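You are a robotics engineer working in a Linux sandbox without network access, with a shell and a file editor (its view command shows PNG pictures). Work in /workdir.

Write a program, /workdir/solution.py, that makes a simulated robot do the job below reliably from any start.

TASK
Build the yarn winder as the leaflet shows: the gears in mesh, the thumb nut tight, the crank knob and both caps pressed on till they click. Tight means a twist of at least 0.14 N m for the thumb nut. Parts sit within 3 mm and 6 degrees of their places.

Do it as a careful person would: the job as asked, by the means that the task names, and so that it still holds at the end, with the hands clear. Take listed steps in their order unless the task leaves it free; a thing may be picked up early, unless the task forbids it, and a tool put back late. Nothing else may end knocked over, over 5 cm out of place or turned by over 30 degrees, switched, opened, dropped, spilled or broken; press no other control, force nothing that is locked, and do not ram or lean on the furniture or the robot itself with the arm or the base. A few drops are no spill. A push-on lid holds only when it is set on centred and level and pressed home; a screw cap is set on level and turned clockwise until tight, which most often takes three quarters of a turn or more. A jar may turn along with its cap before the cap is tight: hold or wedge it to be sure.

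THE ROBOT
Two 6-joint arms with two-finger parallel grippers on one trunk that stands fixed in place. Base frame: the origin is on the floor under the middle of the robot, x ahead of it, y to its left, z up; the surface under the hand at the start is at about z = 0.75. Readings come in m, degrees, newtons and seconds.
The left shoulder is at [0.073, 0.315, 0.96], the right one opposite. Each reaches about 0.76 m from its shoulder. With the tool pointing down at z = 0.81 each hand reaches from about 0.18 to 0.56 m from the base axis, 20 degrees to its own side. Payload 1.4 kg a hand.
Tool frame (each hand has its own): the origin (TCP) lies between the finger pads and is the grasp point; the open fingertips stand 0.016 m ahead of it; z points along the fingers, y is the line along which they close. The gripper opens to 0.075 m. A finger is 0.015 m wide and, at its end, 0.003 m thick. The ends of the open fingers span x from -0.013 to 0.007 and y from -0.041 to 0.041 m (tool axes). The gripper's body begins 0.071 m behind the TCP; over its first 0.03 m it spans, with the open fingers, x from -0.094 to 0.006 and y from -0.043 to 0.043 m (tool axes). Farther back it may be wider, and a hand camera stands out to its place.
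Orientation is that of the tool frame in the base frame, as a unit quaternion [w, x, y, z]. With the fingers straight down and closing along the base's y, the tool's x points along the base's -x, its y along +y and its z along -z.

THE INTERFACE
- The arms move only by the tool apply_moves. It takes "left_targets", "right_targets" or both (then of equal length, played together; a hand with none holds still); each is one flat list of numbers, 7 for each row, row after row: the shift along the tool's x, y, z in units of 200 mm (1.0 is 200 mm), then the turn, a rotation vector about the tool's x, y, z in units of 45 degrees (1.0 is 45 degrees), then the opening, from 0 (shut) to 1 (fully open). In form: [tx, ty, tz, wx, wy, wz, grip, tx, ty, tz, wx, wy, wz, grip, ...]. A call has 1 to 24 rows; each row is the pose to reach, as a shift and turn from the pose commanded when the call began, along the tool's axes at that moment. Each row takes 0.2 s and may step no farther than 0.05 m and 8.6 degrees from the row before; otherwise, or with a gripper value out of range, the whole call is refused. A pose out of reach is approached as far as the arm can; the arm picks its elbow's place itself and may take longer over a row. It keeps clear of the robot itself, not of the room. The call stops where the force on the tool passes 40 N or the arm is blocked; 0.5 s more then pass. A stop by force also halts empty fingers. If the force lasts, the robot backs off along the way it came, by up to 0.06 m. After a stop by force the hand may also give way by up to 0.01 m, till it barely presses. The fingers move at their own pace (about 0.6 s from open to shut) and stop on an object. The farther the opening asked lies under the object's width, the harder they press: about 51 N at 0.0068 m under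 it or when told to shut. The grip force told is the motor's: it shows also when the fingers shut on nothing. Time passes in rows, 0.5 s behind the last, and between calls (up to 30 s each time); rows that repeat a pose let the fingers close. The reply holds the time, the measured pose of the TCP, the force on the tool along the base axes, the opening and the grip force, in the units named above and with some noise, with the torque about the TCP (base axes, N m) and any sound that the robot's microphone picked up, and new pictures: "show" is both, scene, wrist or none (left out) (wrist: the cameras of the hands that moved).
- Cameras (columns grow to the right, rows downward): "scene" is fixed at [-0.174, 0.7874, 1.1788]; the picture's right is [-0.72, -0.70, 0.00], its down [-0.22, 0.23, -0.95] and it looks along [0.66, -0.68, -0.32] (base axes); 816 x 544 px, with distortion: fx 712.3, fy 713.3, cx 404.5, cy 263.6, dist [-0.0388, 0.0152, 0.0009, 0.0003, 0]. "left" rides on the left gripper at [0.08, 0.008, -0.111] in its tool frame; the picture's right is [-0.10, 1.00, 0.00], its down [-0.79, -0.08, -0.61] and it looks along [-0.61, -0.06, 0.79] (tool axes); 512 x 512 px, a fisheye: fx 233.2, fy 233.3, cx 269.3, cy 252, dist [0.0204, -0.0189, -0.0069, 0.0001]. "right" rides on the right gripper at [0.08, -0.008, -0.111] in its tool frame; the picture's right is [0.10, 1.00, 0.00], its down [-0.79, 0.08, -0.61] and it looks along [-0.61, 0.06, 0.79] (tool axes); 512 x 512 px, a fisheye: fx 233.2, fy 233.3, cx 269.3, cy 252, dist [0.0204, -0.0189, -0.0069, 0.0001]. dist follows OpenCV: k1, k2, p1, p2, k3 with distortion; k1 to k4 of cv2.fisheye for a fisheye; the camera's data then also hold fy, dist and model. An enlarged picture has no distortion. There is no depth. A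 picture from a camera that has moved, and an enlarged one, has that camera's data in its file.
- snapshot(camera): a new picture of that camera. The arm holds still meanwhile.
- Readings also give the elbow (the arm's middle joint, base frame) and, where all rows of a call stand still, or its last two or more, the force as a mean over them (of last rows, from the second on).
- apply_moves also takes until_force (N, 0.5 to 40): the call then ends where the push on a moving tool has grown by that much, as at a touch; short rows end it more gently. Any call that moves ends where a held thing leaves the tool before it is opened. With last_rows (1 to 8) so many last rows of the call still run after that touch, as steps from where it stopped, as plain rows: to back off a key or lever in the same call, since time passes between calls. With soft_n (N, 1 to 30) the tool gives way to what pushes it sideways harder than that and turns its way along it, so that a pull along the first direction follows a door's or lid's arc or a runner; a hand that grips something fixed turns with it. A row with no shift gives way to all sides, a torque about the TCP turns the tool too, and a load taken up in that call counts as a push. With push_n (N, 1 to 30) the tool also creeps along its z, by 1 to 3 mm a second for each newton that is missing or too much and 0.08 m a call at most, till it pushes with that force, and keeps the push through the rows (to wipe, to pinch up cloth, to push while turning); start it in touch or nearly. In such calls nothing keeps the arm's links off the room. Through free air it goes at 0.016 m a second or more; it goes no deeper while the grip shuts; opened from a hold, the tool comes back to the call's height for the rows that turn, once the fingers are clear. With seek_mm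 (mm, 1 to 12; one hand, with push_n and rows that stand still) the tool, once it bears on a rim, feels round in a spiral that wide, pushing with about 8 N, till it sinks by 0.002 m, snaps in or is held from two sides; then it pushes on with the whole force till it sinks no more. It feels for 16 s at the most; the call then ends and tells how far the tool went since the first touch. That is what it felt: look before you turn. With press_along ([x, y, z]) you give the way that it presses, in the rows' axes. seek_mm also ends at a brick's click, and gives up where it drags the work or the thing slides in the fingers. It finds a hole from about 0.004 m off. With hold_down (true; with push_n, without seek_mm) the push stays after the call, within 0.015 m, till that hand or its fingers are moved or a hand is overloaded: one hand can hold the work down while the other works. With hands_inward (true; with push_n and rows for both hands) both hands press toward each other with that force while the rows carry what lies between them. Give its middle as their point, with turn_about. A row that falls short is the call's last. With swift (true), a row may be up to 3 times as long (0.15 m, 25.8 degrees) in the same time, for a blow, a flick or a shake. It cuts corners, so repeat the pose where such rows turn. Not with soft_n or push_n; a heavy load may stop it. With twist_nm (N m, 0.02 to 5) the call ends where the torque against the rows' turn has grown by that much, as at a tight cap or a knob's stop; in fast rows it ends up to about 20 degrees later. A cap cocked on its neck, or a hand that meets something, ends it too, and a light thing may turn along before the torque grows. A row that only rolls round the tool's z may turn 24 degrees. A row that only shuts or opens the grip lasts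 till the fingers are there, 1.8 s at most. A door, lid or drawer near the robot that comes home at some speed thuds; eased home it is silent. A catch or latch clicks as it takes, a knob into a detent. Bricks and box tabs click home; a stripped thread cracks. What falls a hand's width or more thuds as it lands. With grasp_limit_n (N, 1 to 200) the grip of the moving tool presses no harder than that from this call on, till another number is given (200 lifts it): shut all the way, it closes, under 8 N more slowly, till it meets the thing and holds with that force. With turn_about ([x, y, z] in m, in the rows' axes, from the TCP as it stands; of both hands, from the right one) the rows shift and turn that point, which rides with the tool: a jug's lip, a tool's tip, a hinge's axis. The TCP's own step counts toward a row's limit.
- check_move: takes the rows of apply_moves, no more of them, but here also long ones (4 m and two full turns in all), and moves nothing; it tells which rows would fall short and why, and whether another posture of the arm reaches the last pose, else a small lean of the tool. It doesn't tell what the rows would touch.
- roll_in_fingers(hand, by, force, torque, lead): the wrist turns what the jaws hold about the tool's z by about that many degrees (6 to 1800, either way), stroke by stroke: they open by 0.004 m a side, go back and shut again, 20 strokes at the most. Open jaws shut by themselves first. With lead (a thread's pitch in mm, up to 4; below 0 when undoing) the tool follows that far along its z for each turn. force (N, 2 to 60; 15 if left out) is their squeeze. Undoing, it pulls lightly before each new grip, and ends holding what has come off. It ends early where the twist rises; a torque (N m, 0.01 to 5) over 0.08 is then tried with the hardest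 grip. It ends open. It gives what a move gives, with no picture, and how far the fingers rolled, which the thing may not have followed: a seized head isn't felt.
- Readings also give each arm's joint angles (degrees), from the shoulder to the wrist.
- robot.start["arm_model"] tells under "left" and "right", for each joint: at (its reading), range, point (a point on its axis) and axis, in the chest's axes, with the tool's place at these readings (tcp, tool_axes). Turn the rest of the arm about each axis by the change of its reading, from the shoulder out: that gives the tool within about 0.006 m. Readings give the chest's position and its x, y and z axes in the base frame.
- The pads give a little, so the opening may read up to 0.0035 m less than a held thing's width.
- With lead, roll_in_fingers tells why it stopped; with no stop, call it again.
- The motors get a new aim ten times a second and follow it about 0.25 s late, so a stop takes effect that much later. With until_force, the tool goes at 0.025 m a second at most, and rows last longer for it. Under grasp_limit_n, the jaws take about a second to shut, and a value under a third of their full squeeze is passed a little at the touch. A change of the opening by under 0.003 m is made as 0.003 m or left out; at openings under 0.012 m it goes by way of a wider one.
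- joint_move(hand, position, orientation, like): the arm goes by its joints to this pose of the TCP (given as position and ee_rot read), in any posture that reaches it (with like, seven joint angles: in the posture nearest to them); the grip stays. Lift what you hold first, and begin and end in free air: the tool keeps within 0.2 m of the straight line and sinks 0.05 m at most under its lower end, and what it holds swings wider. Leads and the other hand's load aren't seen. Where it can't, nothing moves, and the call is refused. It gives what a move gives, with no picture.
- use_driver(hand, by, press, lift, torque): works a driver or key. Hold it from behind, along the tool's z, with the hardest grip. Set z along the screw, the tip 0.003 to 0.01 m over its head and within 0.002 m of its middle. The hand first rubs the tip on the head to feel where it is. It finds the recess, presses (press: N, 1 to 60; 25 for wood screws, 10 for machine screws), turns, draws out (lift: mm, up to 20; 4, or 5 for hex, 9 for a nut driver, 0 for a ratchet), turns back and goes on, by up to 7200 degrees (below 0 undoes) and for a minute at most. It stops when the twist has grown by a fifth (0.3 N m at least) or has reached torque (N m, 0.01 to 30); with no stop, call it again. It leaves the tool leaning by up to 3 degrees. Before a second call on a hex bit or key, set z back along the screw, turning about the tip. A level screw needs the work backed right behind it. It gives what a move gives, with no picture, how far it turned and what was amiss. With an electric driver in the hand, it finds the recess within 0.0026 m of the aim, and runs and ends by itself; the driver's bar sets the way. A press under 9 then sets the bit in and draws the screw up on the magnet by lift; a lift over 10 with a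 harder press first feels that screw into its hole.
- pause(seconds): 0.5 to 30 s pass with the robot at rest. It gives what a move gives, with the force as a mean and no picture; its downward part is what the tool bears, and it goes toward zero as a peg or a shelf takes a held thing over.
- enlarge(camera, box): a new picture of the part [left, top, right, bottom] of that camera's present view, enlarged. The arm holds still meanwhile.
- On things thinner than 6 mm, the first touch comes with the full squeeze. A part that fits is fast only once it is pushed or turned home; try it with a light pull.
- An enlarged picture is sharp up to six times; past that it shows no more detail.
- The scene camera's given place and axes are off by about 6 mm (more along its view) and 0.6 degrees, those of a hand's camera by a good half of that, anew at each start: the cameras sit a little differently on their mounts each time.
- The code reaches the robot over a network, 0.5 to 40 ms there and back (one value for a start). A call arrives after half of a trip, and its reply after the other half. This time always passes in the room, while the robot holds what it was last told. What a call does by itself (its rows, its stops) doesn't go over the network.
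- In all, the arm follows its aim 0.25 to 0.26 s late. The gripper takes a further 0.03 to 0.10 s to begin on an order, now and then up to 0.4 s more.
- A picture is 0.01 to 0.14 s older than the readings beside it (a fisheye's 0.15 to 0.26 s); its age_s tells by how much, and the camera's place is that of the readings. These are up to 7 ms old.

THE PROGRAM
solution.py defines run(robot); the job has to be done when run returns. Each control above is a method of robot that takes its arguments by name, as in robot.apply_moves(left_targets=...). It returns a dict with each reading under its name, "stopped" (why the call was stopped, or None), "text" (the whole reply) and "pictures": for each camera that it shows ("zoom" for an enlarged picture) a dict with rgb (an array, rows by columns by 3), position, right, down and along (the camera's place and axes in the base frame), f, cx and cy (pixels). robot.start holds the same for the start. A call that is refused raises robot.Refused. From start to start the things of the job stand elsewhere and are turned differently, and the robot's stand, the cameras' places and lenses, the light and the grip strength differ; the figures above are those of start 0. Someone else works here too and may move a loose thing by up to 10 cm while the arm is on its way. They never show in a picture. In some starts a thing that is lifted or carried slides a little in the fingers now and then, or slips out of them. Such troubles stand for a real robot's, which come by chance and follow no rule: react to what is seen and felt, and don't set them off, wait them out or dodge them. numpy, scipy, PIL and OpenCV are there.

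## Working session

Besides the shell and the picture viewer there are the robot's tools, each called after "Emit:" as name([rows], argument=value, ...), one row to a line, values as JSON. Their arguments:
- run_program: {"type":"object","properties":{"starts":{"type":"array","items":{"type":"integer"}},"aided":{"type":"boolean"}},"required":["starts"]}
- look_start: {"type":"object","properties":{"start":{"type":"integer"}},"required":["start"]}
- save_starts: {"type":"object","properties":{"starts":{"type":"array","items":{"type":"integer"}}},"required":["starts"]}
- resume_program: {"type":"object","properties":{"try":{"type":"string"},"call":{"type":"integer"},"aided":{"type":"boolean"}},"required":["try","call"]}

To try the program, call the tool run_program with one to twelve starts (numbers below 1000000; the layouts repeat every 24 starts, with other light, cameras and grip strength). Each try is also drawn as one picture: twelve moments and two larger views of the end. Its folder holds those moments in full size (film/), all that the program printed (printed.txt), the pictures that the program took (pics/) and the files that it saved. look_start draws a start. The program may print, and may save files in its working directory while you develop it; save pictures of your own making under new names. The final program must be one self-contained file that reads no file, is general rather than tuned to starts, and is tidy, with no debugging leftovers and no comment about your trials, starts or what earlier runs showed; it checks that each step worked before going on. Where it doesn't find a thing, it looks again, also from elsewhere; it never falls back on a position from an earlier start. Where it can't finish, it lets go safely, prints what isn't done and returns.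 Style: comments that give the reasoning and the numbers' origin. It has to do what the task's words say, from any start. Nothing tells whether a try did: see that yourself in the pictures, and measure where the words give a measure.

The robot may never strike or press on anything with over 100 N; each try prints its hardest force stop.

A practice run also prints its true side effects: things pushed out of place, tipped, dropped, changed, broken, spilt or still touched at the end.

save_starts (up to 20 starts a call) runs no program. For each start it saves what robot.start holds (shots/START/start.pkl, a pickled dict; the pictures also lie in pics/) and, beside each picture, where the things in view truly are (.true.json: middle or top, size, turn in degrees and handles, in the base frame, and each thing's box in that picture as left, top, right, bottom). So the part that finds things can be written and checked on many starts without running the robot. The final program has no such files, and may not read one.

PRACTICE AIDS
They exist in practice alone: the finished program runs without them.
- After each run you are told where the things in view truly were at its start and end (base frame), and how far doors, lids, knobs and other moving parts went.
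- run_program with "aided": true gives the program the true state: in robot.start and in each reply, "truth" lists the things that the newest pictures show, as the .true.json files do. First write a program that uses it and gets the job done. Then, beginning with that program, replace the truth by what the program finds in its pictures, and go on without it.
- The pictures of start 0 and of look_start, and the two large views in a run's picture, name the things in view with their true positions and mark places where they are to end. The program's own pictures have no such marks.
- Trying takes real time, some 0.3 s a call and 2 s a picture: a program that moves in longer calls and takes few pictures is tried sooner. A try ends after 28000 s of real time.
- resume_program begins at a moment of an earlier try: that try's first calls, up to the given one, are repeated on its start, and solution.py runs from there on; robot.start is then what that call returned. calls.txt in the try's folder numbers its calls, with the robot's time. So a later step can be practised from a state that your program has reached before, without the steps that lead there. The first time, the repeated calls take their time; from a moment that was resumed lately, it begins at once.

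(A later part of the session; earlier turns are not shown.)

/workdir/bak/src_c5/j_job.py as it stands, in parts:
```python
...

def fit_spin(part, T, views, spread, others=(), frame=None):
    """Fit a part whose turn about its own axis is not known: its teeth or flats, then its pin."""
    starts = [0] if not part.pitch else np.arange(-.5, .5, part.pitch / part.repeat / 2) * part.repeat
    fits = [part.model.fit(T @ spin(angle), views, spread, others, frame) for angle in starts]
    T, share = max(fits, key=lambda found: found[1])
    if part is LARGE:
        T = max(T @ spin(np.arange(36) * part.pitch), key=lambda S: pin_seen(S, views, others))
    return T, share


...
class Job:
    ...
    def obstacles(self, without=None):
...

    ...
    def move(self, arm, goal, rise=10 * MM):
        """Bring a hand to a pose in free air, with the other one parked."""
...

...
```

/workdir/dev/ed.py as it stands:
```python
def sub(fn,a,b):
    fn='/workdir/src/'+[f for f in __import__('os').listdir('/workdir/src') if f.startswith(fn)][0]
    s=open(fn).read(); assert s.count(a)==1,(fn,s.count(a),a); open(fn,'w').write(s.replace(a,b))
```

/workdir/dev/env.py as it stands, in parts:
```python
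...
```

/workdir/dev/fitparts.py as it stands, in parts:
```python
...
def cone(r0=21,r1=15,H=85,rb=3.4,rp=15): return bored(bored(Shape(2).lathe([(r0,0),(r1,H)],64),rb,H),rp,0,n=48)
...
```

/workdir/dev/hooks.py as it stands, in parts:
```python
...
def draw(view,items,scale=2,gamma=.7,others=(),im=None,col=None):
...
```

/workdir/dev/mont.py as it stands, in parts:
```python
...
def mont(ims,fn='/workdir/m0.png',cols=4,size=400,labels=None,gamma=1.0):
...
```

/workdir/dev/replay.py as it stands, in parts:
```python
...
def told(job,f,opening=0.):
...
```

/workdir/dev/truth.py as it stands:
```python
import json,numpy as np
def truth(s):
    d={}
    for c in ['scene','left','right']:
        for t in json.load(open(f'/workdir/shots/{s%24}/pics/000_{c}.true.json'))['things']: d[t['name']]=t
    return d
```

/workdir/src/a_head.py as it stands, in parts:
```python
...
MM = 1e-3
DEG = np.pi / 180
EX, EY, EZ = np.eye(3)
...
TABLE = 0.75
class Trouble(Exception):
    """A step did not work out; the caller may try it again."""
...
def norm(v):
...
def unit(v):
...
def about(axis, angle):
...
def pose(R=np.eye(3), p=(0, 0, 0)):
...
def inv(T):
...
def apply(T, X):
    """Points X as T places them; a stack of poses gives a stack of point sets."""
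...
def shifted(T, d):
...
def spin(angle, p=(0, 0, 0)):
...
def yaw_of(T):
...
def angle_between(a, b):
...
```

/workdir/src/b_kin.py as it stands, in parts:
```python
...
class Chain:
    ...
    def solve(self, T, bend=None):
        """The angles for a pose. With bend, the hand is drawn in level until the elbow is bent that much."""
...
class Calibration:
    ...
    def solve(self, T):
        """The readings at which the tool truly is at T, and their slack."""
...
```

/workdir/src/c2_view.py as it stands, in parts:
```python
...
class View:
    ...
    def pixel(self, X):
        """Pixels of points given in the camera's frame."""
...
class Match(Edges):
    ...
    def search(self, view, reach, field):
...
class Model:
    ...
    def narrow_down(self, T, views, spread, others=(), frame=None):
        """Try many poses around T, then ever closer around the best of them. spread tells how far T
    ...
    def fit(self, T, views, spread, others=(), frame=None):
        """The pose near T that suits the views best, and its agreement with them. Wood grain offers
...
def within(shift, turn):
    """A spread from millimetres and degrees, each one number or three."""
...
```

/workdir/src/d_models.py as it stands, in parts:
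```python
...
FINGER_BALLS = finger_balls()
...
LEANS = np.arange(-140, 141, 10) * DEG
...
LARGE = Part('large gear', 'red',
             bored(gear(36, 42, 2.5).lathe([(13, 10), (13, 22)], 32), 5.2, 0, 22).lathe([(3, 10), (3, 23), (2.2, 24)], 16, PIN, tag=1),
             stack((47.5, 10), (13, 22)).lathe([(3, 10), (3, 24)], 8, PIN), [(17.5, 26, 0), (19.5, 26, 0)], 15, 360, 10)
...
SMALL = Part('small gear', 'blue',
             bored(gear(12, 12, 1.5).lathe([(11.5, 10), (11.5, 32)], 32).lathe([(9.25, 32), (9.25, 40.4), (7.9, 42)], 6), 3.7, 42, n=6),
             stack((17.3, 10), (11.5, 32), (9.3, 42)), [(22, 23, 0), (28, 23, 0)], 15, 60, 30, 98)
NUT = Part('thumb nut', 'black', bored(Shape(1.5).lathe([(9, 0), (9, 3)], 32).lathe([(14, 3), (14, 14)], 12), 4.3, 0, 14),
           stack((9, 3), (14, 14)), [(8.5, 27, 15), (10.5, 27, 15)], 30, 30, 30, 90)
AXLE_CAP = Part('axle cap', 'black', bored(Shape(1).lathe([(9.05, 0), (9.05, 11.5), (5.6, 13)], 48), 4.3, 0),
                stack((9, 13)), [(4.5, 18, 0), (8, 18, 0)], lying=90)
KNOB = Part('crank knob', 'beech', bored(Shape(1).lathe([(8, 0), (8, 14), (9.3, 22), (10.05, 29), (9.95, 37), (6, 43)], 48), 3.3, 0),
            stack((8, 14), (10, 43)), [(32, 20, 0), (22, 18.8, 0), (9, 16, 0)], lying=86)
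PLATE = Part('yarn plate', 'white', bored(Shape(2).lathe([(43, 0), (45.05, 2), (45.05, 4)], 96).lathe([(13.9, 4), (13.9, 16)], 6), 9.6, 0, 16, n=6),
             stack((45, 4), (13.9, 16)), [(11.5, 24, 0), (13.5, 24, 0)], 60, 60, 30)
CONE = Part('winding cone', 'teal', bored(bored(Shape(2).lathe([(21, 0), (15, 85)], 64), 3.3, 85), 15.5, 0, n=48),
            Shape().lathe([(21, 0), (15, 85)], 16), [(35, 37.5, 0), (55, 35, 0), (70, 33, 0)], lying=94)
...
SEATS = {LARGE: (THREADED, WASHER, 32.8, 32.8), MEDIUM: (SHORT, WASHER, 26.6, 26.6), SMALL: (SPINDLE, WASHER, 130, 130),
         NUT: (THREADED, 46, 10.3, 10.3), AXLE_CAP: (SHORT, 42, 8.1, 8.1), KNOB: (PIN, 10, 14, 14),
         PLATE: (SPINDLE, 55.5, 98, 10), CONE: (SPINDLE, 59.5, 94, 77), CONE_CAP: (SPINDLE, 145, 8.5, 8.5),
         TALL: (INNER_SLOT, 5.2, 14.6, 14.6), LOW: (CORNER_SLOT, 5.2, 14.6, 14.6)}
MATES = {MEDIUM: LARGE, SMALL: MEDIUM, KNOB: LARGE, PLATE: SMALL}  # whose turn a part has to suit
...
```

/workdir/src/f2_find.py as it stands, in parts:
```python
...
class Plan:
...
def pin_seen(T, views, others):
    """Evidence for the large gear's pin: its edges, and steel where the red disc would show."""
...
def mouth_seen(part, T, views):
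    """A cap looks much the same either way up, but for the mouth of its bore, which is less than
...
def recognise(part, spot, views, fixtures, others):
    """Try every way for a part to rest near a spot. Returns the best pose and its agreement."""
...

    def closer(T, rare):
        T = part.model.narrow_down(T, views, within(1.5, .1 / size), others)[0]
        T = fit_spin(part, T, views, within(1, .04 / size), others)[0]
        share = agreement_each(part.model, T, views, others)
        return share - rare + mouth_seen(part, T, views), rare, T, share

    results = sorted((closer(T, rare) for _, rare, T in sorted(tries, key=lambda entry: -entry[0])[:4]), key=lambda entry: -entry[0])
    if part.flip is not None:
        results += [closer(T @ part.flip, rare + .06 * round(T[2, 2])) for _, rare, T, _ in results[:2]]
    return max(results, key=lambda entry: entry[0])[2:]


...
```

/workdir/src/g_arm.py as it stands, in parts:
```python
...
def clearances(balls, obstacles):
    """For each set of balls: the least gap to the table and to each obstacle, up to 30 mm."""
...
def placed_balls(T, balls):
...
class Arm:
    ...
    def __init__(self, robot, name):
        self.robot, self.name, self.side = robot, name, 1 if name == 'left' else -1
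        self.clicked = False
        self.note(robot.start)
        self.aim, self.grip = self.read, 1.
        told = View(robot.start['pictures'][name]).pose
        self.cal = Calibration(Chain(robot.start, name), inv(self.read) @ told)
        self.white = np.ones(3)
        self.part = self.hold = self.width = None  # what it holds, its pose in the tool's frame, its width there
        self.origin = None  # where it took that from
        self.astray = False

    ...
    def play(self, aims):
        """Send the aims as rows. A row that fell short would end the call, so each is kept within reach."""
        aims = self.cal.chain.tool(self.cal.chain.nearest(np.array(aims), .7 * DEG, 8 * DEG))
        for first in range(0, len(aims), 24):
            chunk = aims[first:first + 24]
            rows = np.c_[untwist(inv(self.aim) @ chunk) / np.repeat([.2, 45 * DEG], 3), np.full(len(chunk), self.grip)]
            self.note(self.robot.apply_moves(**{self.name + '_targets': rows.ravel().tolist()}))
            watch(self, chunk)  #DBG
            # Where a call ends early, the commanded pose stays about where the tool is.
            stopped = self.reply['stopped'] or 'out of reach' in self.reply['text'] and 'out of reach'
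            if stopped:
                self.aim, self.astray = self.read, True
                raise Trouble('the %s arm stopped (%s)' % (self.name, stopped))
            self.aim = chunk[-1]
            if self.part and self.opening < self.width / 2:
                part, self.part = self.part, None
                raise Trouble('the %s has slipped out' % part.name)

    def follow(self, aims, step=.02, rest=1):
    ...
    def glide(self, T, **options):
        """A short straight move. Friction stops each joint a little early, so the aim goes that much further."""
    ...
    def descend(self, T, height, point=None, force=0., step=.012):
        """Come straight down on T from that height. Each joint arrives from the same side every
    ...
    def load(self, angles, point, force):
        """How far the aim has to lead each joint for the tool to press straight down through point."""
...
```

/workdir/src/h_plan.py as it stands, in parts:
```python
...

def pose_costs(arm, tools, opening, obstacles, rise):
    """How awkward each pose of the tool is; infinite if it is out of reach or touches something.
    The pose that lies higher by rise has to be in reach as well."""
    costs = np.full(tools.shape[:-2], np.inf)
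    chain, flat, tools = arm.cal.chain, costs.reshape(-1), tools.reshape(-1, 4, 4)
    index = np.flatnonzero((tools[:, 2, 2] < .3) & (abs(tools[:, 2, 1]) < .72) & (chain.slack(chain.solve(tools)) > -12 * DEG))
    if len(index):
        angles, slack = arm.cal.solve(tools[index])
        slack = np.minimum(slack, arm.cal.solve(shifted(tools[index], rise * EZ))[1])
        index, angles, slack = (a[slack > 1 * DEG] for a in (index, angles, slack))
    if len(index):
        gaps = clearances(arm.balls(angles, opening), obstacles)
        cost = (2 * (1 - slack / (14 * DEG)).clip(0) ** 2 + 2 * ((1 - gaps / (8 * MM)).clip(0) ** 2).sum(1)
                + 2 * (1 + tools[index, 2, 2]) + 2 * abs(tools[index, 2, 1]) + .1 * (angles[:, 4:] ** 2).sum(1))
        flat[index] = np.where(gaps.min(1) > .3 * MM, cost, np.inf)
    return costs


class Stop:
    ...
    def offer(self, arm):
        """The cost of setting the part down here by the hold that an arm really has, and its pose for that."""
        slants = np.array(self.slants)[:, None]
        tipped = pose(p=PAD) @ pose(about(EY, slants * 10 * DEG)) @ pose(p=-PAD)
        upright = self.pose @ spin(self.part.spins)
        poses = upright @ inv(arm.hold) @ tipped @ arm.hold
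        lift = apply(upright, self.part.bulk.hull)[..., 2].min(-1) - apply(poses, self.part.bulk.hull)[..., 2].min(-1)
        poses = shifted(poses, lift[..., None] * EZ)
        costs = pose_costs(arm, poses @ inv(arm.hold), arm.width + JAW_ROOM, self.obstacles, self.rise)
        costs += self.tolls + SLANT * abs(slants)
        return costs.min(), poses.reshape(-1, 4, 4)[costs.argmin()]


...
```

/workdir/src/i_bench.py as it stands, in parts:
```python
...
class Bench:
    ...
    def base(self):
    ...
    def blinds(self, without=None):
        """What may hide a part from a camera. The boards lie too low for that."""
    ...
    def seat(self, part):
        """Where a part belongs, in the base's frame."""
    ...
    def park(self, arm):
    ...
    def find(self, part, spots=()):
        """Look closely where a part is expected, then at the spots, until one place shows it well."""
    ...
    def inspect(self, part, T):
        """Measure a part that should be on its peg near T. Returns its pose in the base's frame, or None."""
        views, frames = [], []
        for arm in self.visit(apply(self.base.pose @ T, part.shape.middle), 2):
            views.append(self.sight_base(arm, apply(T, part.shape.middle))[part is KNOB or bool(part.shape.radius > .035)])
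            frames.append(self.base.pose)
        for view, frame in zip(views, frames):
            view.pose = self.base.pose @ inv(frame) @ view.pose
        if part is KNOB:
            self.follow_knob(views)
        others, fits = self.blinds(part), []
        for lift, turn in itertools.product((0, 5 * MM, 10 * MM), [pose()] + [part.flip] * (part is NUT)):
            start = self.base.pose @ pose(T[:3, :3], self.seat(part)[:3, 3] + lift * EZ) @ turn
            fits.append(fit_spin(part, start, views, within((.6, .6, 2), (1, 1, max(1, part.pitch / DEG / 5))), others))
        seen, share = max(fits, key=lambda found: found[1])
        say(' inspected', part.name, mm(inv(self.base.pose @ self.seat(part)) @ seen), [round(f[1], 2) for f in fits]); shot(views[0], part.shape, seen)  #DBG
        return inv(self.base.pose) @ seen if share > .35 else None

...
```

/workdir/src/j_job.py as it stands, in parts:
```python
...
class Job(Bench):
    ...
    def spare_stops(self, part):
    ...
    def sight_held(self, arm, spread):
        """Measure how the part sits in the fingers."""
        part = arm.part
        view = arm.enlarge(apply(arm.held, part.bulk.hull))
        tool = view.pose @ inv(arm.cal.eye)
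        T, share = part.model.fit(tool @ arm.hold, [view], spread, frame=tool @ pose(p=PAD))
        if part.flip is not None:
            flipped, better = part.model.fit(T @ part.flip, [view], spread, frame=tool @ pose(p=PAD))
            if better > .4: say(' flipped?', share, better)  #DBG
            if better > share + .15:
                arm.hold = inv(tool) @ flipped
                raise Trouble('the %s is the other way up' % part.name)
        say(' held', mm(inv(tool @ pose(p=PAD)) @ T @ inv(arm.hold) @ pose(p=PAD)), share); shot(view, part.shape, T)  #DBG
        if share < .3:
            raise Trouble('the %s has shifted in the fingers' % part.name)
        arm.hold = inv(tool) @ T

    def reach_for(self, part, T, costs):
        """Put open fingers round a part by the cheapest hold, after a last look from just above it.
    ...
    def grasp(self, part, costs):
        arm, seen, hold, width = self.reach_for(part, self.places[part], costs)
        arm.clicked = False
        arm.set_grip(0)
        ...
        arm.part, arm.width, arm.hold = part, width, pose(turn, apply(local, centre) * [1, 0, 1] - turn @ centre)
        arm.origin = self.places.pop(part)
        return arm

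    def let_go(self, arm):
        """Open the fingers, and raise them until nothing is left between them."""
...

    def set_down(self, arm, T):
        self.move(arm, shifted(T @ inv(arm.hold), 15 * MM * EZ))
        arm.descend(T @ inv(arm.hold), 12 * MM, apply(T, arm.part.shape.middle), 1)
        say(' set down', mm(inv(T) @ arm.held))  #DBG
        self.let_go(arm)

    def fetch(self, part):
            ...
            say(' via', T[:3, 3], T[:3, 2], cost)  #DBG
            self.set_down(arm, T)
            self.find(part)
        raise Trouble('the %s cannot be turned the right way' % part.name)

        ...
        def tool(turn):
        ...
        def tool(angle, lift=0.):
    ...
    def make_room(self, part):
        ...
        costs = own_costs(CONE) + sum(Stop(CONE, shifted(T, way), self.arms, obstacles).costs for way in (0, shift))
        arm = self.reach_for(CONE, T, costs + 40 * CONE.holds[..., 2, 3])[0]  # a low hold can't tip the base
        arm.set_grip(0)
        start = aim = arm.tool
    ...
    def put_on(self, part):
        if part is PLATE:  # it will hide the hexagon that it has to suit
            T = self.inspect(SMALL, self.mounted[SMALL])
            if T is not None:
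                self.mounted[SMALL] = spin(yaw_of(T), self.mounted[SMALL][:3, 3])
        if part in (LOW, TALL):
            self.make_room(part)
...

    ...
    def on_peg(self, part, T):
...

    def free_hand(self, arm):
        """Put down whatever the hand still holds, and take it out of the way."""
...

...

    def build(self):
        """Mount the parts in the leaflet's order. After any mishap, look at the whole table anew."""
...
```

```bash
cd /workdir && cat > dev/ovs.py <<'EOF'
"ovs.py RUN from-pattern count : montage of the overlays after a log line"
import re,sys; sys.path.insert(0,'/workdir/dev')
from mont import mont
def idx(run,pat,count,skip=0):
    n=0;out=[];on=False
    for l in open(f'/workdir/runs/{run}/log.txt'):
        if re.search(pat,l) and not on:
            skip-=1; on=skip<0
        if re.match(r' (held|lies|base|inspected| nut)',l):
            if on and len(out)<count: out.append((f'/workdir/runs/{run}/ov/{n:03}.jpg',l.split('[')[0]))
            n+=1
    return out
if __name__=='__main__':
    a=sys.argv[1:]; o=[]
    for k in range(0,len(a),3): o+=idx(a[k],a[k+1],int(a[k+2]))
    mont([f for f,_ in o],cols=min(4,len(o)),size=380,labels=[l for _,l in o])
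EOF
ls runs/043_start27/ | head -20; ls runs/043_start27/pics | sed -n 55,75p | tr '\n' ' '; sed -n 15,30p runs/043_start27/log.txt | cut -c1-120; python3 dev/ovs.py 043_start26 "grasp axle" 1 041_start19 "grasp axle" 1 043_start35 "make room" 1 043_start29 "inspected thumb" 1
```

```text
calls.log
calls.txt
film
film.png
job201.pkl
job235.pkl
job268.pkl
job574.pkl
job786.pkl
log.txt
pics
printed.txt
solution.py
072_zoom.json 072_zoom.png 076_zoom.json 076_zoom.png 081_zoom.json 081_zoom.png 085_zoom.json 085_zoom.png 090_zoom.json 090_zoom.png 094_zoom.json 094_zoom.png 098_zoom.json 098_zoom.png 103_zoom.json 103_zoom.png 107_zoom.json 107_zoom.png 110_zoom.json 110_zoom.png 115_zoom.json grasp large gear left 1 20.0 0.45
 lies [ 0.84 -1.34 -0.36  0.05  0.04  0.03] 0.88
 gripped [ 0.27  0.01 -0.55] 24.8 26.0
 held [ 0.4   0.01 -0.08 -0.17 -0.06 -0.04] 0.89
 held [-0.3   0.02  0.52 -0.04 -0.24 -0.05] 0.78
 base [-0.6   1.71  1.51] [-0.03 -0.01  0.02] 0.91
 held [ 0.02 -0.02 -0.01 -0.09  0.02 -0.05] 0.79
 base [ 0.28 -0.09  0.09] [-0.02 -0.01 -0.04] 0.91
   peck along/side/z [ 1.92  0.08 -9.89] [0. 3.] 2.5 
   lower 1.91 3.5 [-0.41  1.98 -1.6   0.53 -0.12 -0.22] 
   lower 0.0 3.5 [-0.48  1.79 -1.7   0.42 -0.09 -0.21] 
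   lower 0.0 0 [-0.52  2.59 -1.3   0.31 -0.07 -0.19] 
 base [-0.8  -0.72 -0.01] [ 0.01 -0.01  0.08] 0.8
 base [0.41 2.45 0.02] [-0.07  0.08 -0.06] 0.62
 inspected large gear [  -0.01    0.3    -0.55   -0.27   -0.33 -150.09] [np.float64(0.7), np.float64(0.7), np.float64(0.
[checkpoint 201 large gear 417 s]
```

View /workdir/m0.png

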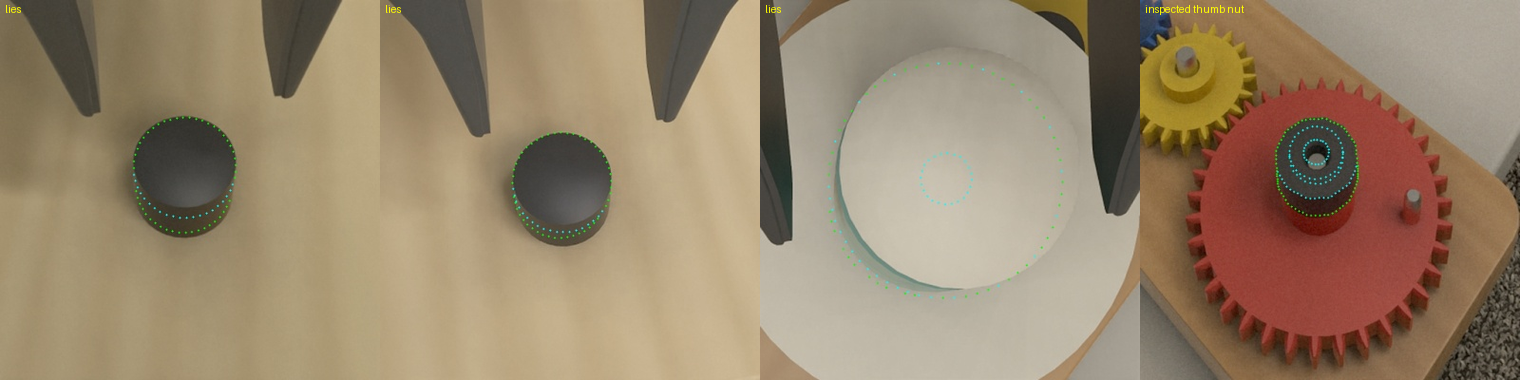

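```bash
cd /workdir && export OMP_NUM_THREADS=1 && cat > t.py <<'EOF'
exec(open('/workdir/dev/env.py').read())
for r in sorted(glob.glob('runs/04[013]_start*')):
    fs=glob.glob(r+'/job*.pkl')
    if not fs: continue
    job=load(min(fs,key=lambda f:int(f.split('job')[1][:-4]))); n=int(r.split('start')[1])%24; tr=truth(n)
    out=[]
    for p,T in job.places.items():
        t=np.arccos(np.clip(T[2,2],-1,1))/DEG; d=tr[p.name]['tilt'] if p.name in tr else -1
        if abs(t-d)>3: out.append(f'{p.name} {t:.0f}/{d}')
    print(r[5:],out)
EOF
python3 t.py; grep -h "found axle" runs/043_start26/log.txt runs/041_start19/log.txt; grep -n "enlarge" runs/043_start27/calls.txt | awk '$1>170' | sed -n 1,60p | awk -F: '$1>170 && $1<203' | tr '\n' ' '; ls runs/043_start27/pics | grep "png" | awk -F_ '$1>170 && $1<203' | tr '\n' ' '
```

```text
040_start10 []
040_start11 ['thumb nut 7/0', 'axle cap 4/0']
040_start12 ['axle cap 11/0']
040_start13 []
040_start14 []
040_start15 ['thumb nut 136/41', 'axle cap 4/0']
040_start17 []
040_start18 ['cone cap 4/0']
040_start9 []
041_start11 []
041_start14 ['cone cap 3/0']
041_start15 ['axle cap 15/0']
041_start16 ['cone cap 5/0']
041_start18 []
041_start19 ['axle cap 15/0']
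041_start20 ['axle cap 13/0']
041_start21 ['thumb nut 3/0']
041_start22 []
041_start23 []
043_start24 ['thumb nut 6/0', 'axle cap 6/0']
043_start25 []
043_start26 ['axle cap 14/0']
043_start27 ['axle cap 16/0']
043_start28 ['axle cap 90/33']
043_start29 ['thumb nut 35/40']
043_start30 ['thumb nut 4/0', 'axle cap 17/0']
043_start31 []
043_start32 ['axle cap 15/0']
043_start35 []
043_start41 []
043_start42 ['thumb nut 4/0']
found axle cap 0.48 
found axle cap 0.19 
found axle cap 0.42 
found axle cap 0.84 
171:171 367.4 s enlarge 174:174 377.8 s enlarge 178:178 384.7 s enlarge 181:181 392.2 s enlarge 182:182 392.4 s enlarge 183:183 392.4 s enlarge 185:185 395.1 s enlarge 186:186 395.2 s enlarge 187:187 395.3 s enlarge 196:196 411.1 s enlarge 197:197 411.1 s enlarge 200:200 416.7 s enlarge 201:201 416.7 s enlarge 173_zoom.png 177_zoom.png 181_zoom.png 184_zoom.png 189_zoom.png 192_zoom.png 196_zoom.png 201_zoom.png 
```

```bash
cd /workdir && ls runs/043_start27/pics | grep -c png; ls runs/043_start27/pics | grep png | tr '\n' ' ' | cut -c1-1500; echo; grep -c "enlarge\|snapshot" runs/043_start27/calls.txt; cat dev/tfind.py; sed -n 1,235p src/c2_view.py | grep -n "class Model" -A95
```

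```text
250
000_left.png 000_right.png 000_scene.png 004_left.png 006_left.png 009_left.png 011_left.png 014_left.png 016_left.png 019_left.png 021_left.png 024_left.png 027_right.png 030_right.png 032_right.png 035_right.png 037_right.png 040_right.png 042_right.png 045_right.png 047_right.png 050_zoom.png 052_zoom.png 056_zoom.png 060_zoom.png 064_zoom.png 068_zoom.png 072_zoom.png 076_zoom.png 081_zoom.png 085_zoom.png 090_zoom.png 094_zoom.png 098_zoom.png 103_zoom.png 107_zoom.png 110_zoom.png 115_zoom.png 120_zoom.png 124_zoom.png 127_zoom.png 131_zoom.png 134_zoom.png 139_zoom.png 144_zoom.png 147_zoom.png 151_zoom.png 154_zoom.png 158_zoom.png 161_zoom.png 166_zoom.png 169_zoom.png 173_zoom.png 177_zoom.png 181_zoom.png 184_zoom.png 189_zoom.png 192_zoom.png 196_zoom.png 201_zoom.png 204_zoom.png 209_zoom.png 212_zoom.png 216_zoom.png 220_zoom.png 221_zoom.png 222_zoom.png 224_zoom.png 225_zoom.png 226_zoom.png 236_zoom.png 237_zoom.png 240_zoom.png 241_zoom.png 244_zoom.png 250_zoom.png 254_zoom.png 255_zoom.png 256_zoom.png 258_zoom.png 259_zoom.png 260_zoom.png 272_zoom.png 273_zoom.png 276_zoom.png 277_zoom.png 281_zoom.png 286_zoom.png 289_zoom.png 290_zoom.png 291_zoom.png 307_zoom.png 308_zoom.png 312_zoom.png 313_zoom.png 317_zoom.png 321_zoom.png 324_zoom.png 325_zoom.png 326_zoom.png 337_zoom.png 338_zoom.png 372_zoom.png 373_zoom.png 411_zoom.png 412_zoom.png 449_zoom.png 450_zoom.png 501_zoom.png 502_zoom.png 523_zoom.png 524_zoom.png 567_zoom.png 568_zoom.png 592_zoo

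247
exec(open('/workdir/dev/env.py').read())
from multiprocessing import Pool
cv2.setNumThreads(1)
def look(n): return load(glob.glob(f'/workdir/runs/02[45]_start{n}/look.pkl')[0])
args=sys.argv[1:]; names=[a for a in args if not a.isdigit()]; ns=[int(a) for a in args if a.isdigit()] or [0,1,2,4,5,6,9,10,11,15,17,22,23]
if len(ns)>3: say=lambda *a:None
def one(n):
    job,Z,d,L=look(n); t0=time.time(); G=gauge(job,d); views=list(job.stations)
    B=job.fixtures[2].pose
    H=max((B@spin(a)@pose(p=(.04,.095,0)) for a in(0,np.pi)),key=lambda T:Model(HOLDER,'beech').agreement(T,views))
    taken=[(LEAFLET,L),(HOLDER_BULK,H)]; fx=[(f.bulk,f.pose) for f in job.fixtures[:1]]
    for p,x in((TALL,-.03),(LOW,.03)): taken.append((p.bulk,H@pose(p=(x,0,.011))))
    plan=Plan(views,job.fixtures,taken+fx); out=[]
    for p in (LARGE,MEDIUM,SMALL,CONE,PLATE,NUT,AXLE_CAP,CONE_CAP,KNOB):
        t=d.get(p.name); sp=list(plan.spots(p,taken)); c=apply(G,t['centre'])
        rank=np.argmin([norm((s-c)[:2]) for s in sp]); es=norm((sp[rank]-c)[:2])*1e3
        if names and not any(a in p.name for a in names): taken.append((p.bulk,pose(p=c-p.shape.middle))); continue
        t1=time.time(); T,q=recognise(p,sp[rank] if es<25 else c,Z[p.name],job.fixtures,taken+fx); taken.append((p.bulk,T))
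        e=norm((apply(T,p.shape.middle)-c+[0,0,.001]))*1e3; tl=np.arccos(T[2,2])/DEG
        ey=wrap(yaw_of(T)-(t['yaw']+30*(p in(SMALL,PLATE)))*DEG,p.period)/DEG if p.period and t['tilt']<15 else 0
        bad=e>3 or abs(tl-t['tilt'])>5 or q<.5 or rank or es>10 or abs(ey)>8
        if bad: out.append(f"{p.name[:6]} {q:.2f}"+(f" [r{rank} s{es:.0f} e{e:.1f} tilt {tl:.0f}/{t['tilt']} y{ey:.0f}]" if bad else ''))
    for p in (TALL,LOW):
        T=H@HOLDER_SLOTS[p]; oth=[o for o in taken if o[0] is not p.bulk]; S=p.model.fit(T,Z[p.name],within((1.5,1.5,1),1.5),oth)[0]
        out.append(f"{p.name[:4]} {agreement_each(p.model,S,Z[p.name],oth):.2f} {mm(inv(T)@S).round(1)}")
    print(n,round(time.time()-t0),'; '.join(out),flush=True)
if __name__=='__main__':
    with Pool(2) as P: P.map(one,ns,1)
167:class Model:
168-    """Shapes that move as one. Each member is (shape, its pose in the model, colour, what hides it
169-    within the model)."""
170-
171-    def __init__(self, shape, colour, blinds=(), members=()):
172-        self.members, self.middle = [(shape, pose(), colour, blinds), *members], shape.middle
173-
174-    def shown(self, T, views, others):
175-        """Each member in each view: view, shape, its pose in the model, colour, what may hide it."""
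176-        return [(view, shape, local, colour, [*others, *((bulk, T @ S) for bulk, S in blinds)])
177-                for view in views for shape, local, colour, blinds in self.members]
178-
179-    def narrow_down(self, T, views, spread, others=(), frame=None):
180-        """Try many poses around T, then ever closer around the best of them. spread tells how far T
181-        may be off: three shifts and three turns, in the given frame or about the model's middle.
182-        Returns the best pose and its rating, about 1.5 if it suits well."""
183-        frame = T @ pose(p=self.middle) if frame is None else frame
184-        edges = [(Edges(view, shape, T @ local, blinds), local, colour)
185-                 for view, shape, local, colour, blinds in self.shown(T, views, others)]
186-        edges = [entry for entry in edges if len(entry[0].u) > 8]
187-        if not edges:
188-            return T, 0.
189-        random, best = np.random.default_rng(0), np.zeros((12, 6))
190-        for scale in (1.1, .5, .25, .12):
191-            draws = np.r_[best, np.repeat(best, 40, 0) + scale * random.standard_normal((480, 6))]
192-            poses = frame @ twist(draws * spread) @ inv(frame) @ T
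193-            gap = np.clip(.6 * scale * max(spread[:3]), .3 * MM, 4 * MM)
194-            totals, tried = zip(*(found.rate(poses @ local, colour, gap, max(50, 200 // len(edges)))
195-                                  for found, local, colour in edges))
196-            rating = sum(totals) / (sum(tried) + 10)
197-            order = np.argsort(.008 * (draws ** 2).sum(1) - rating)[:12]
198-            best = draws[order]
199-        return rigid(poses[order[0]]), rating[order[0]]
200-
201-    def refine(self, T, views, spread, others=(), frame=None, prior=None):
202-        """Pull a pose that is nearly right onto the edges in the views, by least squares."""
203-        prior = T if prior is None else prior
204-        frame = prior @ pose(p=self.middle) if frame is None else frame
205-        link, stiffness = inv(prior) @ frame, spread ** -2
206-        for reach in np.array([1.5, 1.5, 1, 1, .7]) * MM:
207-            H, b = np.diag(stiffness), -stiffness * untwist(inv(frame) @ T @ link)
208-            for view, shape, local, colour, blinds in self.shown(T, views, others):
209-                match = Match(view, shape, T @ local, reach, blinds, likeness(view, colour))
210-                dH, db = match.equations(match.by_thing @ adjoint(inv(local) @ link))
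211-                H, b = H + dH, b + db
212-            T = rigid(T @ link @ twist(np.linalg.solve(H, b)) @ inv(link))
213-        return T
214-
215-    def agreement(self, T, views, others=()):
216-        """The share of the visible edges that lie on an edge in the pictures."""
217-        found, expected = 0, 3
218-        for view, shape, local, _, blinds in self.shown(T, views, others):
219-            match = Match(view, shape, T @ local, 1 * MM, blinds)
220-            close = np.exp(-.5 * (match.offset / np.maximum(.7, .25 * MM * match.scale)) ** 2)
221-            found += (match.expected * close * ramp(match.contrast, .012, .04)).sum()
222-            expected += match.expected.sum()
223-        return found / expected
224-
225-    def fit(self, T, views, spread, others=(), frame=None):
226-        """The pose near T that suits the views best, and its agreement with them. Wood grain offers
227-        edges everywhere, so they only count where the colours are right too."""
228-        close, rating = self.narrow_down(T, views, spread, others, frame)
229-        T = self.refine(close, views, spread, others, frame, T)
230-        return T, self.agreement(T, views, others) * float(ramp(rating, .25, .6))
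231-
232-
233-def within(shift, turn):
234-    """A spread from millimetres and degrees, each one number or three."""
235-    return np.r_[np.ones(3) * shift * MM, np.ones(3) * turn * DEG]
```

```bash
cd /workdir && export OMP_NUM_THREADS=1 && cat > t.py <<'EOF'
exec(open('/workdir/dev/replay.py').read())
job=load('runs/043_start27/job201.pkl'); R='runs/043_start27/pics/'
V=[told(job,R+f'{k}_zoom.png') for k in (237,241)]
T=job.base.pose@job.mounted[LARGE]; oth=job.blinds(LARGE); ims=[]
for v in V:
    S,q=LARGE.model.fit(T,[v],within(2,.3),oth); print(q,mm(inv(T)@S).round(1))
    sc=np.array([pin_seen(S@spin(k*LARGE.pitch),[v],oth) for k in range(36)]); print(sc.round(1))
    ims.append(draw(v,[(LARGE.shape,S)],1))
mont(ims,cols=2,size=600)
EOF
python3 t.py
```

```text
0.771910276158425 [-1.3  1.9 -0.3  0.   0.   0.1]
[ 2.9 -0.1 -0.5 -0.5 -0.5 -0.4 -0.5 -0.5 -0.5 -0.5 -0.4 -0.4 -0.3 -0.3 -0.4 -0.3 -0.2 -0.2 -0.2 -0.2 -0.3 -0.3 -0.3 -0.4 -0.4 -0.5 -0.5 -0.5 -0.5 -0.5 -0.5 -0.5 -0.5 -0.4 -0.4 -0. ]
0.73345691684057 [-1.8  0.2  0.7  0.   0.   0. ]
[ 3.   2.3  1.6  0.8  0.1 -0.1  0.   0.  -0.   0.1  0.2  0.2  0.1  0.1 -0.  -0.1  0.   0.1  0.1 -0.  -0.2 -0.4 -0.5 -0.5 -0.5 -0.5 -0.4 -0.3 -0.3 -0.3 -0.3 -0.4 -0.5 -0.4 -0.3  1.1]
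```

View /workdir/m0.png

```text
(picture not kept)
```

```bash
cd /workdir && export OMP_NUM_THREADS=1 && cat > t.py <<'EOF'
exec(open('/workdir/dev/ed.py').read())
sub('j','''        if part is PLATE:  # it will hide the hexagon that it has to suit
            T = self.inspect(SMALL, self.mounted[SMALL])
            if T is not None:
                self.mounted[SMALL] = spin(yaw_of(T), self.mounted[SMALL][:3, 3])
''','''        if part in (KNOB, PLATE):  # the gears may have turned by whole teeth, and with them the pin and the hexagon
            mate = MATES[part]
            T = self.inspect(mate, self.mounted[mate])
            if T is not None:
                self.mounted[mate] = spin(yaw_of(T), self.mounted[mate][:3, 3])
''')
sub('j','if better > share + .15:','if better > max(share + .15, .65):')
sub('j','''        arm.origin = self.places.pop(part)
''','''        arm.origin = arm.tool
        del self.places[part]
''')
sub('j','''    def set_down(self, arm, T):
        self.move(arm, shifted(T @ inv(arm.hold), 15 * MM * EZ))
        arm.descend(T @ inv(arm.hold), 12 * MM, apply(T, arm.part.shape.middle), 1)
        say(' set down', mm(inv(T) @ arm.held))  #DBG
''','''    def set_down(self, arm, tool):
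        self.move(arm, shifted(tool, 15 * MM * EZ))
        arm.descend(tool, 12 * MM, apply(tool @ arm.hold, arm.part.shape.middle), 1)
        say(' set down', mm(inv(tool @ arm.hold) @ arm.held))  #DBG
''')
sub('j','''            self.set_down(arm, T)
            self.find(part)''','''            self.set_down(arm, T @ inv(arm.hold))
            self.find(part)''')
s=open('src/j_job.py').read()
a=s.index('    def free_hand('); b=s.index('    def build(')
s=s[:a]+'''    def put_aside(self, arm, resort):
        """Get rid of a part: on a free spot, else where it came from, else on whatever is below it."""
        part = arm.part
        off = (arm.held - self.base.pose @ self.seat(part))[:3, 3]
        threaded = SEATS[part][2] * MM - off[2] if norm(off[:2]) < .02 else 0
        if resort < 2:
            arm.glide(shifted(arm.tool, (max(threaded, 0) + 15 * MM) * EZ), step=.012)
            offers = [] if resort else [stop.offer(arm) for stop in self.spare_stops(part)]
            cost, T = min(offers, key=lambda offer: offer[0], default=(np.inf, None))
            return self.set_down(arm, T @ inv(arm.hold) if cost < np.inf else arm.origin)
        tools = shifted(arm.tool, -np.outer(np.arange(0, .4, .003), EZ))
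        angles, slack = arm.cal.solve(tools)
        balls = np.concatenate([arm.balls(angles, arm.opening), placed_balls(tools @ arm.hold, part.balls)], 1)
        arm.glide(tools[((clearances(balls, self.obstacles()).min(1) < 0) | (slack < 0)).argmax()], step=.012)
        self.let_go(arm)

    def withdraw(self):
        """Get both hands empty and clear of the work, the busy one first."""
        for arm in sorted(self.arms, key=lambda arm: abs(arm.tool[1, 3]) - bool(arm.part)):
            for resort in range(4):
                try:
                    if arm.part and not self.on_peg(arm.part, arm.held):
                        self.put_aside(arm, resort)
                    elif arm.part or arm.tool[2, 3] < TABLE + .17:
                        self.let_go(arm)
                    self.park(arm)
                    break
                except Exception as trouble:
                    print('While withdrawing the %s hand: %s.' % (arm.name, trouble))

'''+s[b:]
open('src/j_job.py','w').write(s)
sub('g','''        self.origin = None  # where it took that from''','''        self.origin = None  # where the tool was when it took that''')
sub('g','''            if stopped:
                self.aim, self.astray = self.read, True
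                raise Trouble('the %s arm stopped (%s)' % (self.name, stopped))
            self.aim = chunk[-1]
            if self.part and self.opening < self.width / 2:
                part, self.part = self.part, None
                raise Trouble('the %s has slipped out' % part.name)
''','''            self.aim, self.astray = (self.read, True) if stopped else (chunk[-1], self.astray)
            if self.part and (self.opening < self.width / 2 or 'left the tool' in (stopped or '')):
                part, self.part = self.part, None
                raise Trouble('the %s has slipped out' % part.name)
            if stopped:
                raise Trouble('the %s arm stopped (%s)' % (self.name, stopped))
''')
sub('j','''        arm = self.reach_for(CONE, T, costs + 40 * CONE.holds[..., 2, 3])[0]  # a low hold can't tip the base
''','''        # A low hold cannot tip the base. From straight above, the cap would hide the cone.
        arm = self.reach_for(CONE, T, costs + 40 * CONE.holds[..., 2, 3] + 3 * (LEANS < 0)[:, None])[0]
''')
sub('i','''            fits.append(fit_spin(part, start, views, within((.6, .6, 2), (1, 1, max(1, part.pitch / DEG / 5))), others))
''','''            seen, share = fit_spin(part, start, views, within((.6, .6, 2), (1, 1, max(1, part.pitch / DEG / 5))), others)
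            fits.append((seen, share - .06 * (turn[2, 2] < 0)))  # upside down is the less likely way
''')
# lenient offers
sub('h','''def pose_costs(arm, tools, opening, obstacles, rise):
    """How awkward each pose of the tool is; infinite if it is out of reach or touches something.
    The pose that lies higher by rise has to be in reach as well."""''','''def pose_costs(arm, tools, opening, obstacles, rise, lenient=False):
    """How awkward each pose of the tool is; infinite if it is out of reach or touches something.
    The pose that lies higher by rise has to be in reach as well. A part sits in the fingers a
    few degrees off the plan, so a lenient check may use up the margins that the plan has left."""''')
sub('h','''        slack = np.minimum(slack, arm.cal.solve(shifted(tools[index], rise * EZ))[1])
''','''        slack = np.minimum(slack, arm.cal.solve(shifted(tools[index], rise * EZ))[1]) + 2 * DEG * lenient
''')
sub('h','''        gaps = clearances(arm.balls(angles, opening), obstacles)
''','''        balls = arm.balls(angles, opening)
        balls[:, 2 * len(FINGER_BALLS):, 3] -= 2.5 * MM * lenient
        gaps = clearances(balls, obstacles)
''')
sub('h','''self.obstacles, self.rise)
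        costs += self.tolls''','''self.obstacles, self.rise, True)
        costs += self.tolls''')
# flat attitudes
sub('f2','''def fit_spin(''','''def laid_flat(part, T):
    """The pose turned about the part's middle into the nearest way of resting on a level surface."""
    tilts = np.array([angle_between(turn[:, 2], EZ) for turn, _ in part.attitudes]) - angle_between(T[:3, 2], EZ)
    turn = about(unit(np.cross(EZ, T[:3, 2])), min(tilts, key=abs))
    return pose(turn @ T[:3, :3], apply(T, part.shape.middle)) @ pose(p=-part.shape.middle)


def fit_spin(''')
sub('f2','''    def closer(T, rare):
        T = part.model.narrow_down(T, views, within(1.5, .1 / size), others)[0]
        T = fit_spin(part, T, views, within(1, .04 / size), others)[0]
''','''    def closer(T, rare, freedom=1.):
        T = part.model.narrow_down(T, views, within(1.5, freedom * .1 / size), others)[0]
        T = fit_spin(part, T, views, within(1, freedom * .04 / size), others)[0]
''')
sub('f2','''    return max(results, key=lambda entry: entry[0])[2:]
''','''    # A small part's tilt shows poorly, and a free fit uses it to make up for the arm's error between the views.
    results += [closer(laid_flat(part, T), rare - .02, .1) for _, rare, T, _ in sorted(results, key=lambda entry: -entry[0])[:3]]
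    return max(results, key=lambda entry: entry[0])[2:]
''')
EOF
python3 t.py; cat > t.py <<'EOF'
exec(open('/workdir/dev/replay.py').read())
from multiprocessing import Pool
cv2.setNumThreads(1)
def one(r):
    n=int(r.split('start')[1]); fs=glob.glob(f'runs/{r}/job*.pkl'); job=load(min(fs,key=lambda f:int(f.split('job')[1][:-4]))); tr=truth(n%24)
    Z=sorted(glob.glob(f'runs/{r}/pics/*zoom.png'))[:75]; out=[]
    for p in (AXLE_CAP,NUT):
        T=job.places[p]; c=apply(T,p.shape.middle); V=[]
        for f in Z:
            v=told(job,f); X=apply(inv(v.pose),c[None]); u=v.pixel(X)[0]
            if X[0,2]>0 and abs(u/v.rgb.shape[0]-.5).max()<.2 and 18e-3*v.f[0]/X[0,2]/v.rgb.shape[0]>.2: V.append(v)
        if len(V)<3: out.append('?'); continue
        S,q=recognise(p,np.r_[c[:2],.764],V[:3],job.fixtures,job.blinds(p))
        out.append(f"{p.name} {np.arccos(T[2,2].clip(-1,1))/DEG:.0f}->{np.arccos(S[2,2].clip(-1,1))/DEG:.0f}/{tr[p.name]['tilt']} q{q:.2f}")
    print(r,out,flush=True)
if __name__=='__main__':
    with Pool(2) as P: P.map(one,'040_start12 040_start15 041_start15 041_start19 041_start20 043_start26 043_start27 043_start28 043_start29 043_start30 043_start32 041_start22 041_start23 040_start9 040_start10 043_start41'.split(),1)
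EOF
grep -n "self.f\b\|self.f =\|self.f," src/c2_view.py | head -3; time python3 t.py 2>&1 | tail -20
```

```text
9:        self.f = np.array([picture['f'], picture.get('fy', picture['f'])])
29:            return X[..., :2] / np.maximum(X[..., 2:], 1e-4) * self.f + self.centre
31:        return unit(X[..., :2]) * (angle * self.bent(angle))[..., None] * self.f + self.centre
040_start12 ['?', '?']
040_start15 ['?', '?']
041_start15 ['?', '?']
041_start19 ['?', '?']
043_start26 ['?', '?']
041_start20 ['?', '?']
043_start27 ['?', '?']
043_start28 ['?', '?']
043_start29 ['?', '?']
043_start30 ['?', '?']
043_start32 ['?', '?']
041_start22 ['?', '?']
041_start23 ['?', '?']
040_start9 ['?', '?']
040_start10 ['?', '?']
043_start41 ['?', '?']
real	0m31.116s
user	0m48.791s
sys	0m8.940s
```

```bash
cd /workdir && export OMP_NUM_THREADS=1 && sed -i 's|abs(u/v.rgb.shape\[0\]-.5).max()<.2 and 18e-3\*v.f\[0\]/X\[0,2\]/v.rgb.shape\[0\]>.2|abs(u/v.rgb.shape[0]-.5).max()<.12 and X[0,2]<.4|' t.py && time python3 t.py 2>&1 | tail -20
```

```text
040_start12 ['axle cap 11->0/0 q0.77', 'thumb nut 1->0/0 q0.77']
040_start15 ['axle cap 4->0/0 q0.93', 'thumb nut 136->38/41 q0.67']
041_start15 ['?', '?']
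041_start20 ['?', '?']
041_start19 ['axle cap 15->1/0 q0.81', 'thumb nut 3->0/0 q0.62']
043_start26 ['axle cap 14->0/0 q0.91', 'thumb nut 1->0/0 q0.63']
043_start27 ['axle cap 16->1/0 q0.91', 'thumb nut 1->0/0 q0.81']
043_start28 ['?', '?']
043_start29 ['axle cap 0->0/0 q0.88', 'thumb nut 35->38/40 q0.66']
043_start30 ['axle cap 17->0/0 q0.93', 'thumb nut 4->1/0 q0.67']
041_start22 ['?', '?']
043_start32 ['axle cap 15->0/0 q0.70', 'thumb nut 1->0/0 q0.79']
041_start23 ['axle cap 179->1/180 q0.72', 'thumb nut 1->0/0 q0.65']
040_start9 ['axle cap 1->0/0 q0.80', 'thumb nut 28->28/30 q0.59']
040_start10 ['axle cap 88->90/90 q0.82', 'thumb nut 0->0/0 q0.66']
043_start41 ['axle cap 90->90/90 q0.79', 'thumb nut 1->0/0 q0.63']
real	0m56.345s
user	1m44.093s
sys	0m3.290s
```

```bash
cd /workdir && export OMP_NUM_THREADS=1 && cat > t2.py <<'EOF'
exec(open('/workdir/dev/replay.py').read())
src=open('src/f2_find.py').read().replace("    return max(results, key=lambda entry: entry[0])[2:]","    for e in results: print(round(e[0],2),round(e[1],2),round(np.arccos(e[2][2,2].clip(-1,1))/DEG),round(e[3],2),round(float(mouth_seen(part,e[2],views)),2),apply(e[2],part.shape.middle).round(4))\n    return max(results, key=lambda entry: entry[0])[2:]")
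exec(src)
r='041_start23'
fs=glob.glob(f'runs/{r}/job*.pkl'); job=load(min(fs,key=lambda f:int(f.split('job')[1][:-4])))
Z=sorted(glob.glob(f'runs/{r}/pics/*zoom.png'))[:75]; p=AXLE_CAP
T=job.places[p]; c=apply(T,p.shape.middle); V=[]
for f in Z:
    v=told(job,f); X=apply(inv(v.pose),c[None]); u=v.pixel(X)[0]
    if X[0,2]>0 and abs(u/v.rgb.shape[0]-.5).max()<.12 and X[0,2]<.4: V.append(v); print(f)
S,q=recognise(p,np.r_[c[:2],.764],V[:3],job.fixtures,job.blinds(p))
mont([draw(v,[(p.shape,S)],1) for v in V[:3]],cols=3,size=400)
EOF
python3 t2.py
```

```text
runs/041_start23/pics/176_zoom.png
runs/041_start23/pics/179_zoom.png
runs/041_start23/pics/183_zoom.png
0.45 0.03 93 0.48 0.0 [0.45 0.39 0.76]
0.42 0.03 86 0.45 0.0 [0.45 0.38 0.76]
0.38 0 11 0.53 -0.15 [0.45 0.38 0.75]
0.35 0.03 93 0.45 -0.06 [0.45 0.38 0.75]
0.3 0.03 83 0.43 -0.1 [0.45 0.38 0.76]
0.09 0.03 112 0.46 -0.35 [0.45 0.38 0.75]
0.41 0.01 90 0.42 0.0 [0.45 0.39 0.76]
0.43 0.01 89 0.44 0.0 [0.45 0.38 0.76]
0.59 -0.02 1 0.72 -0.15 [0.45 0.38 0.75]
```

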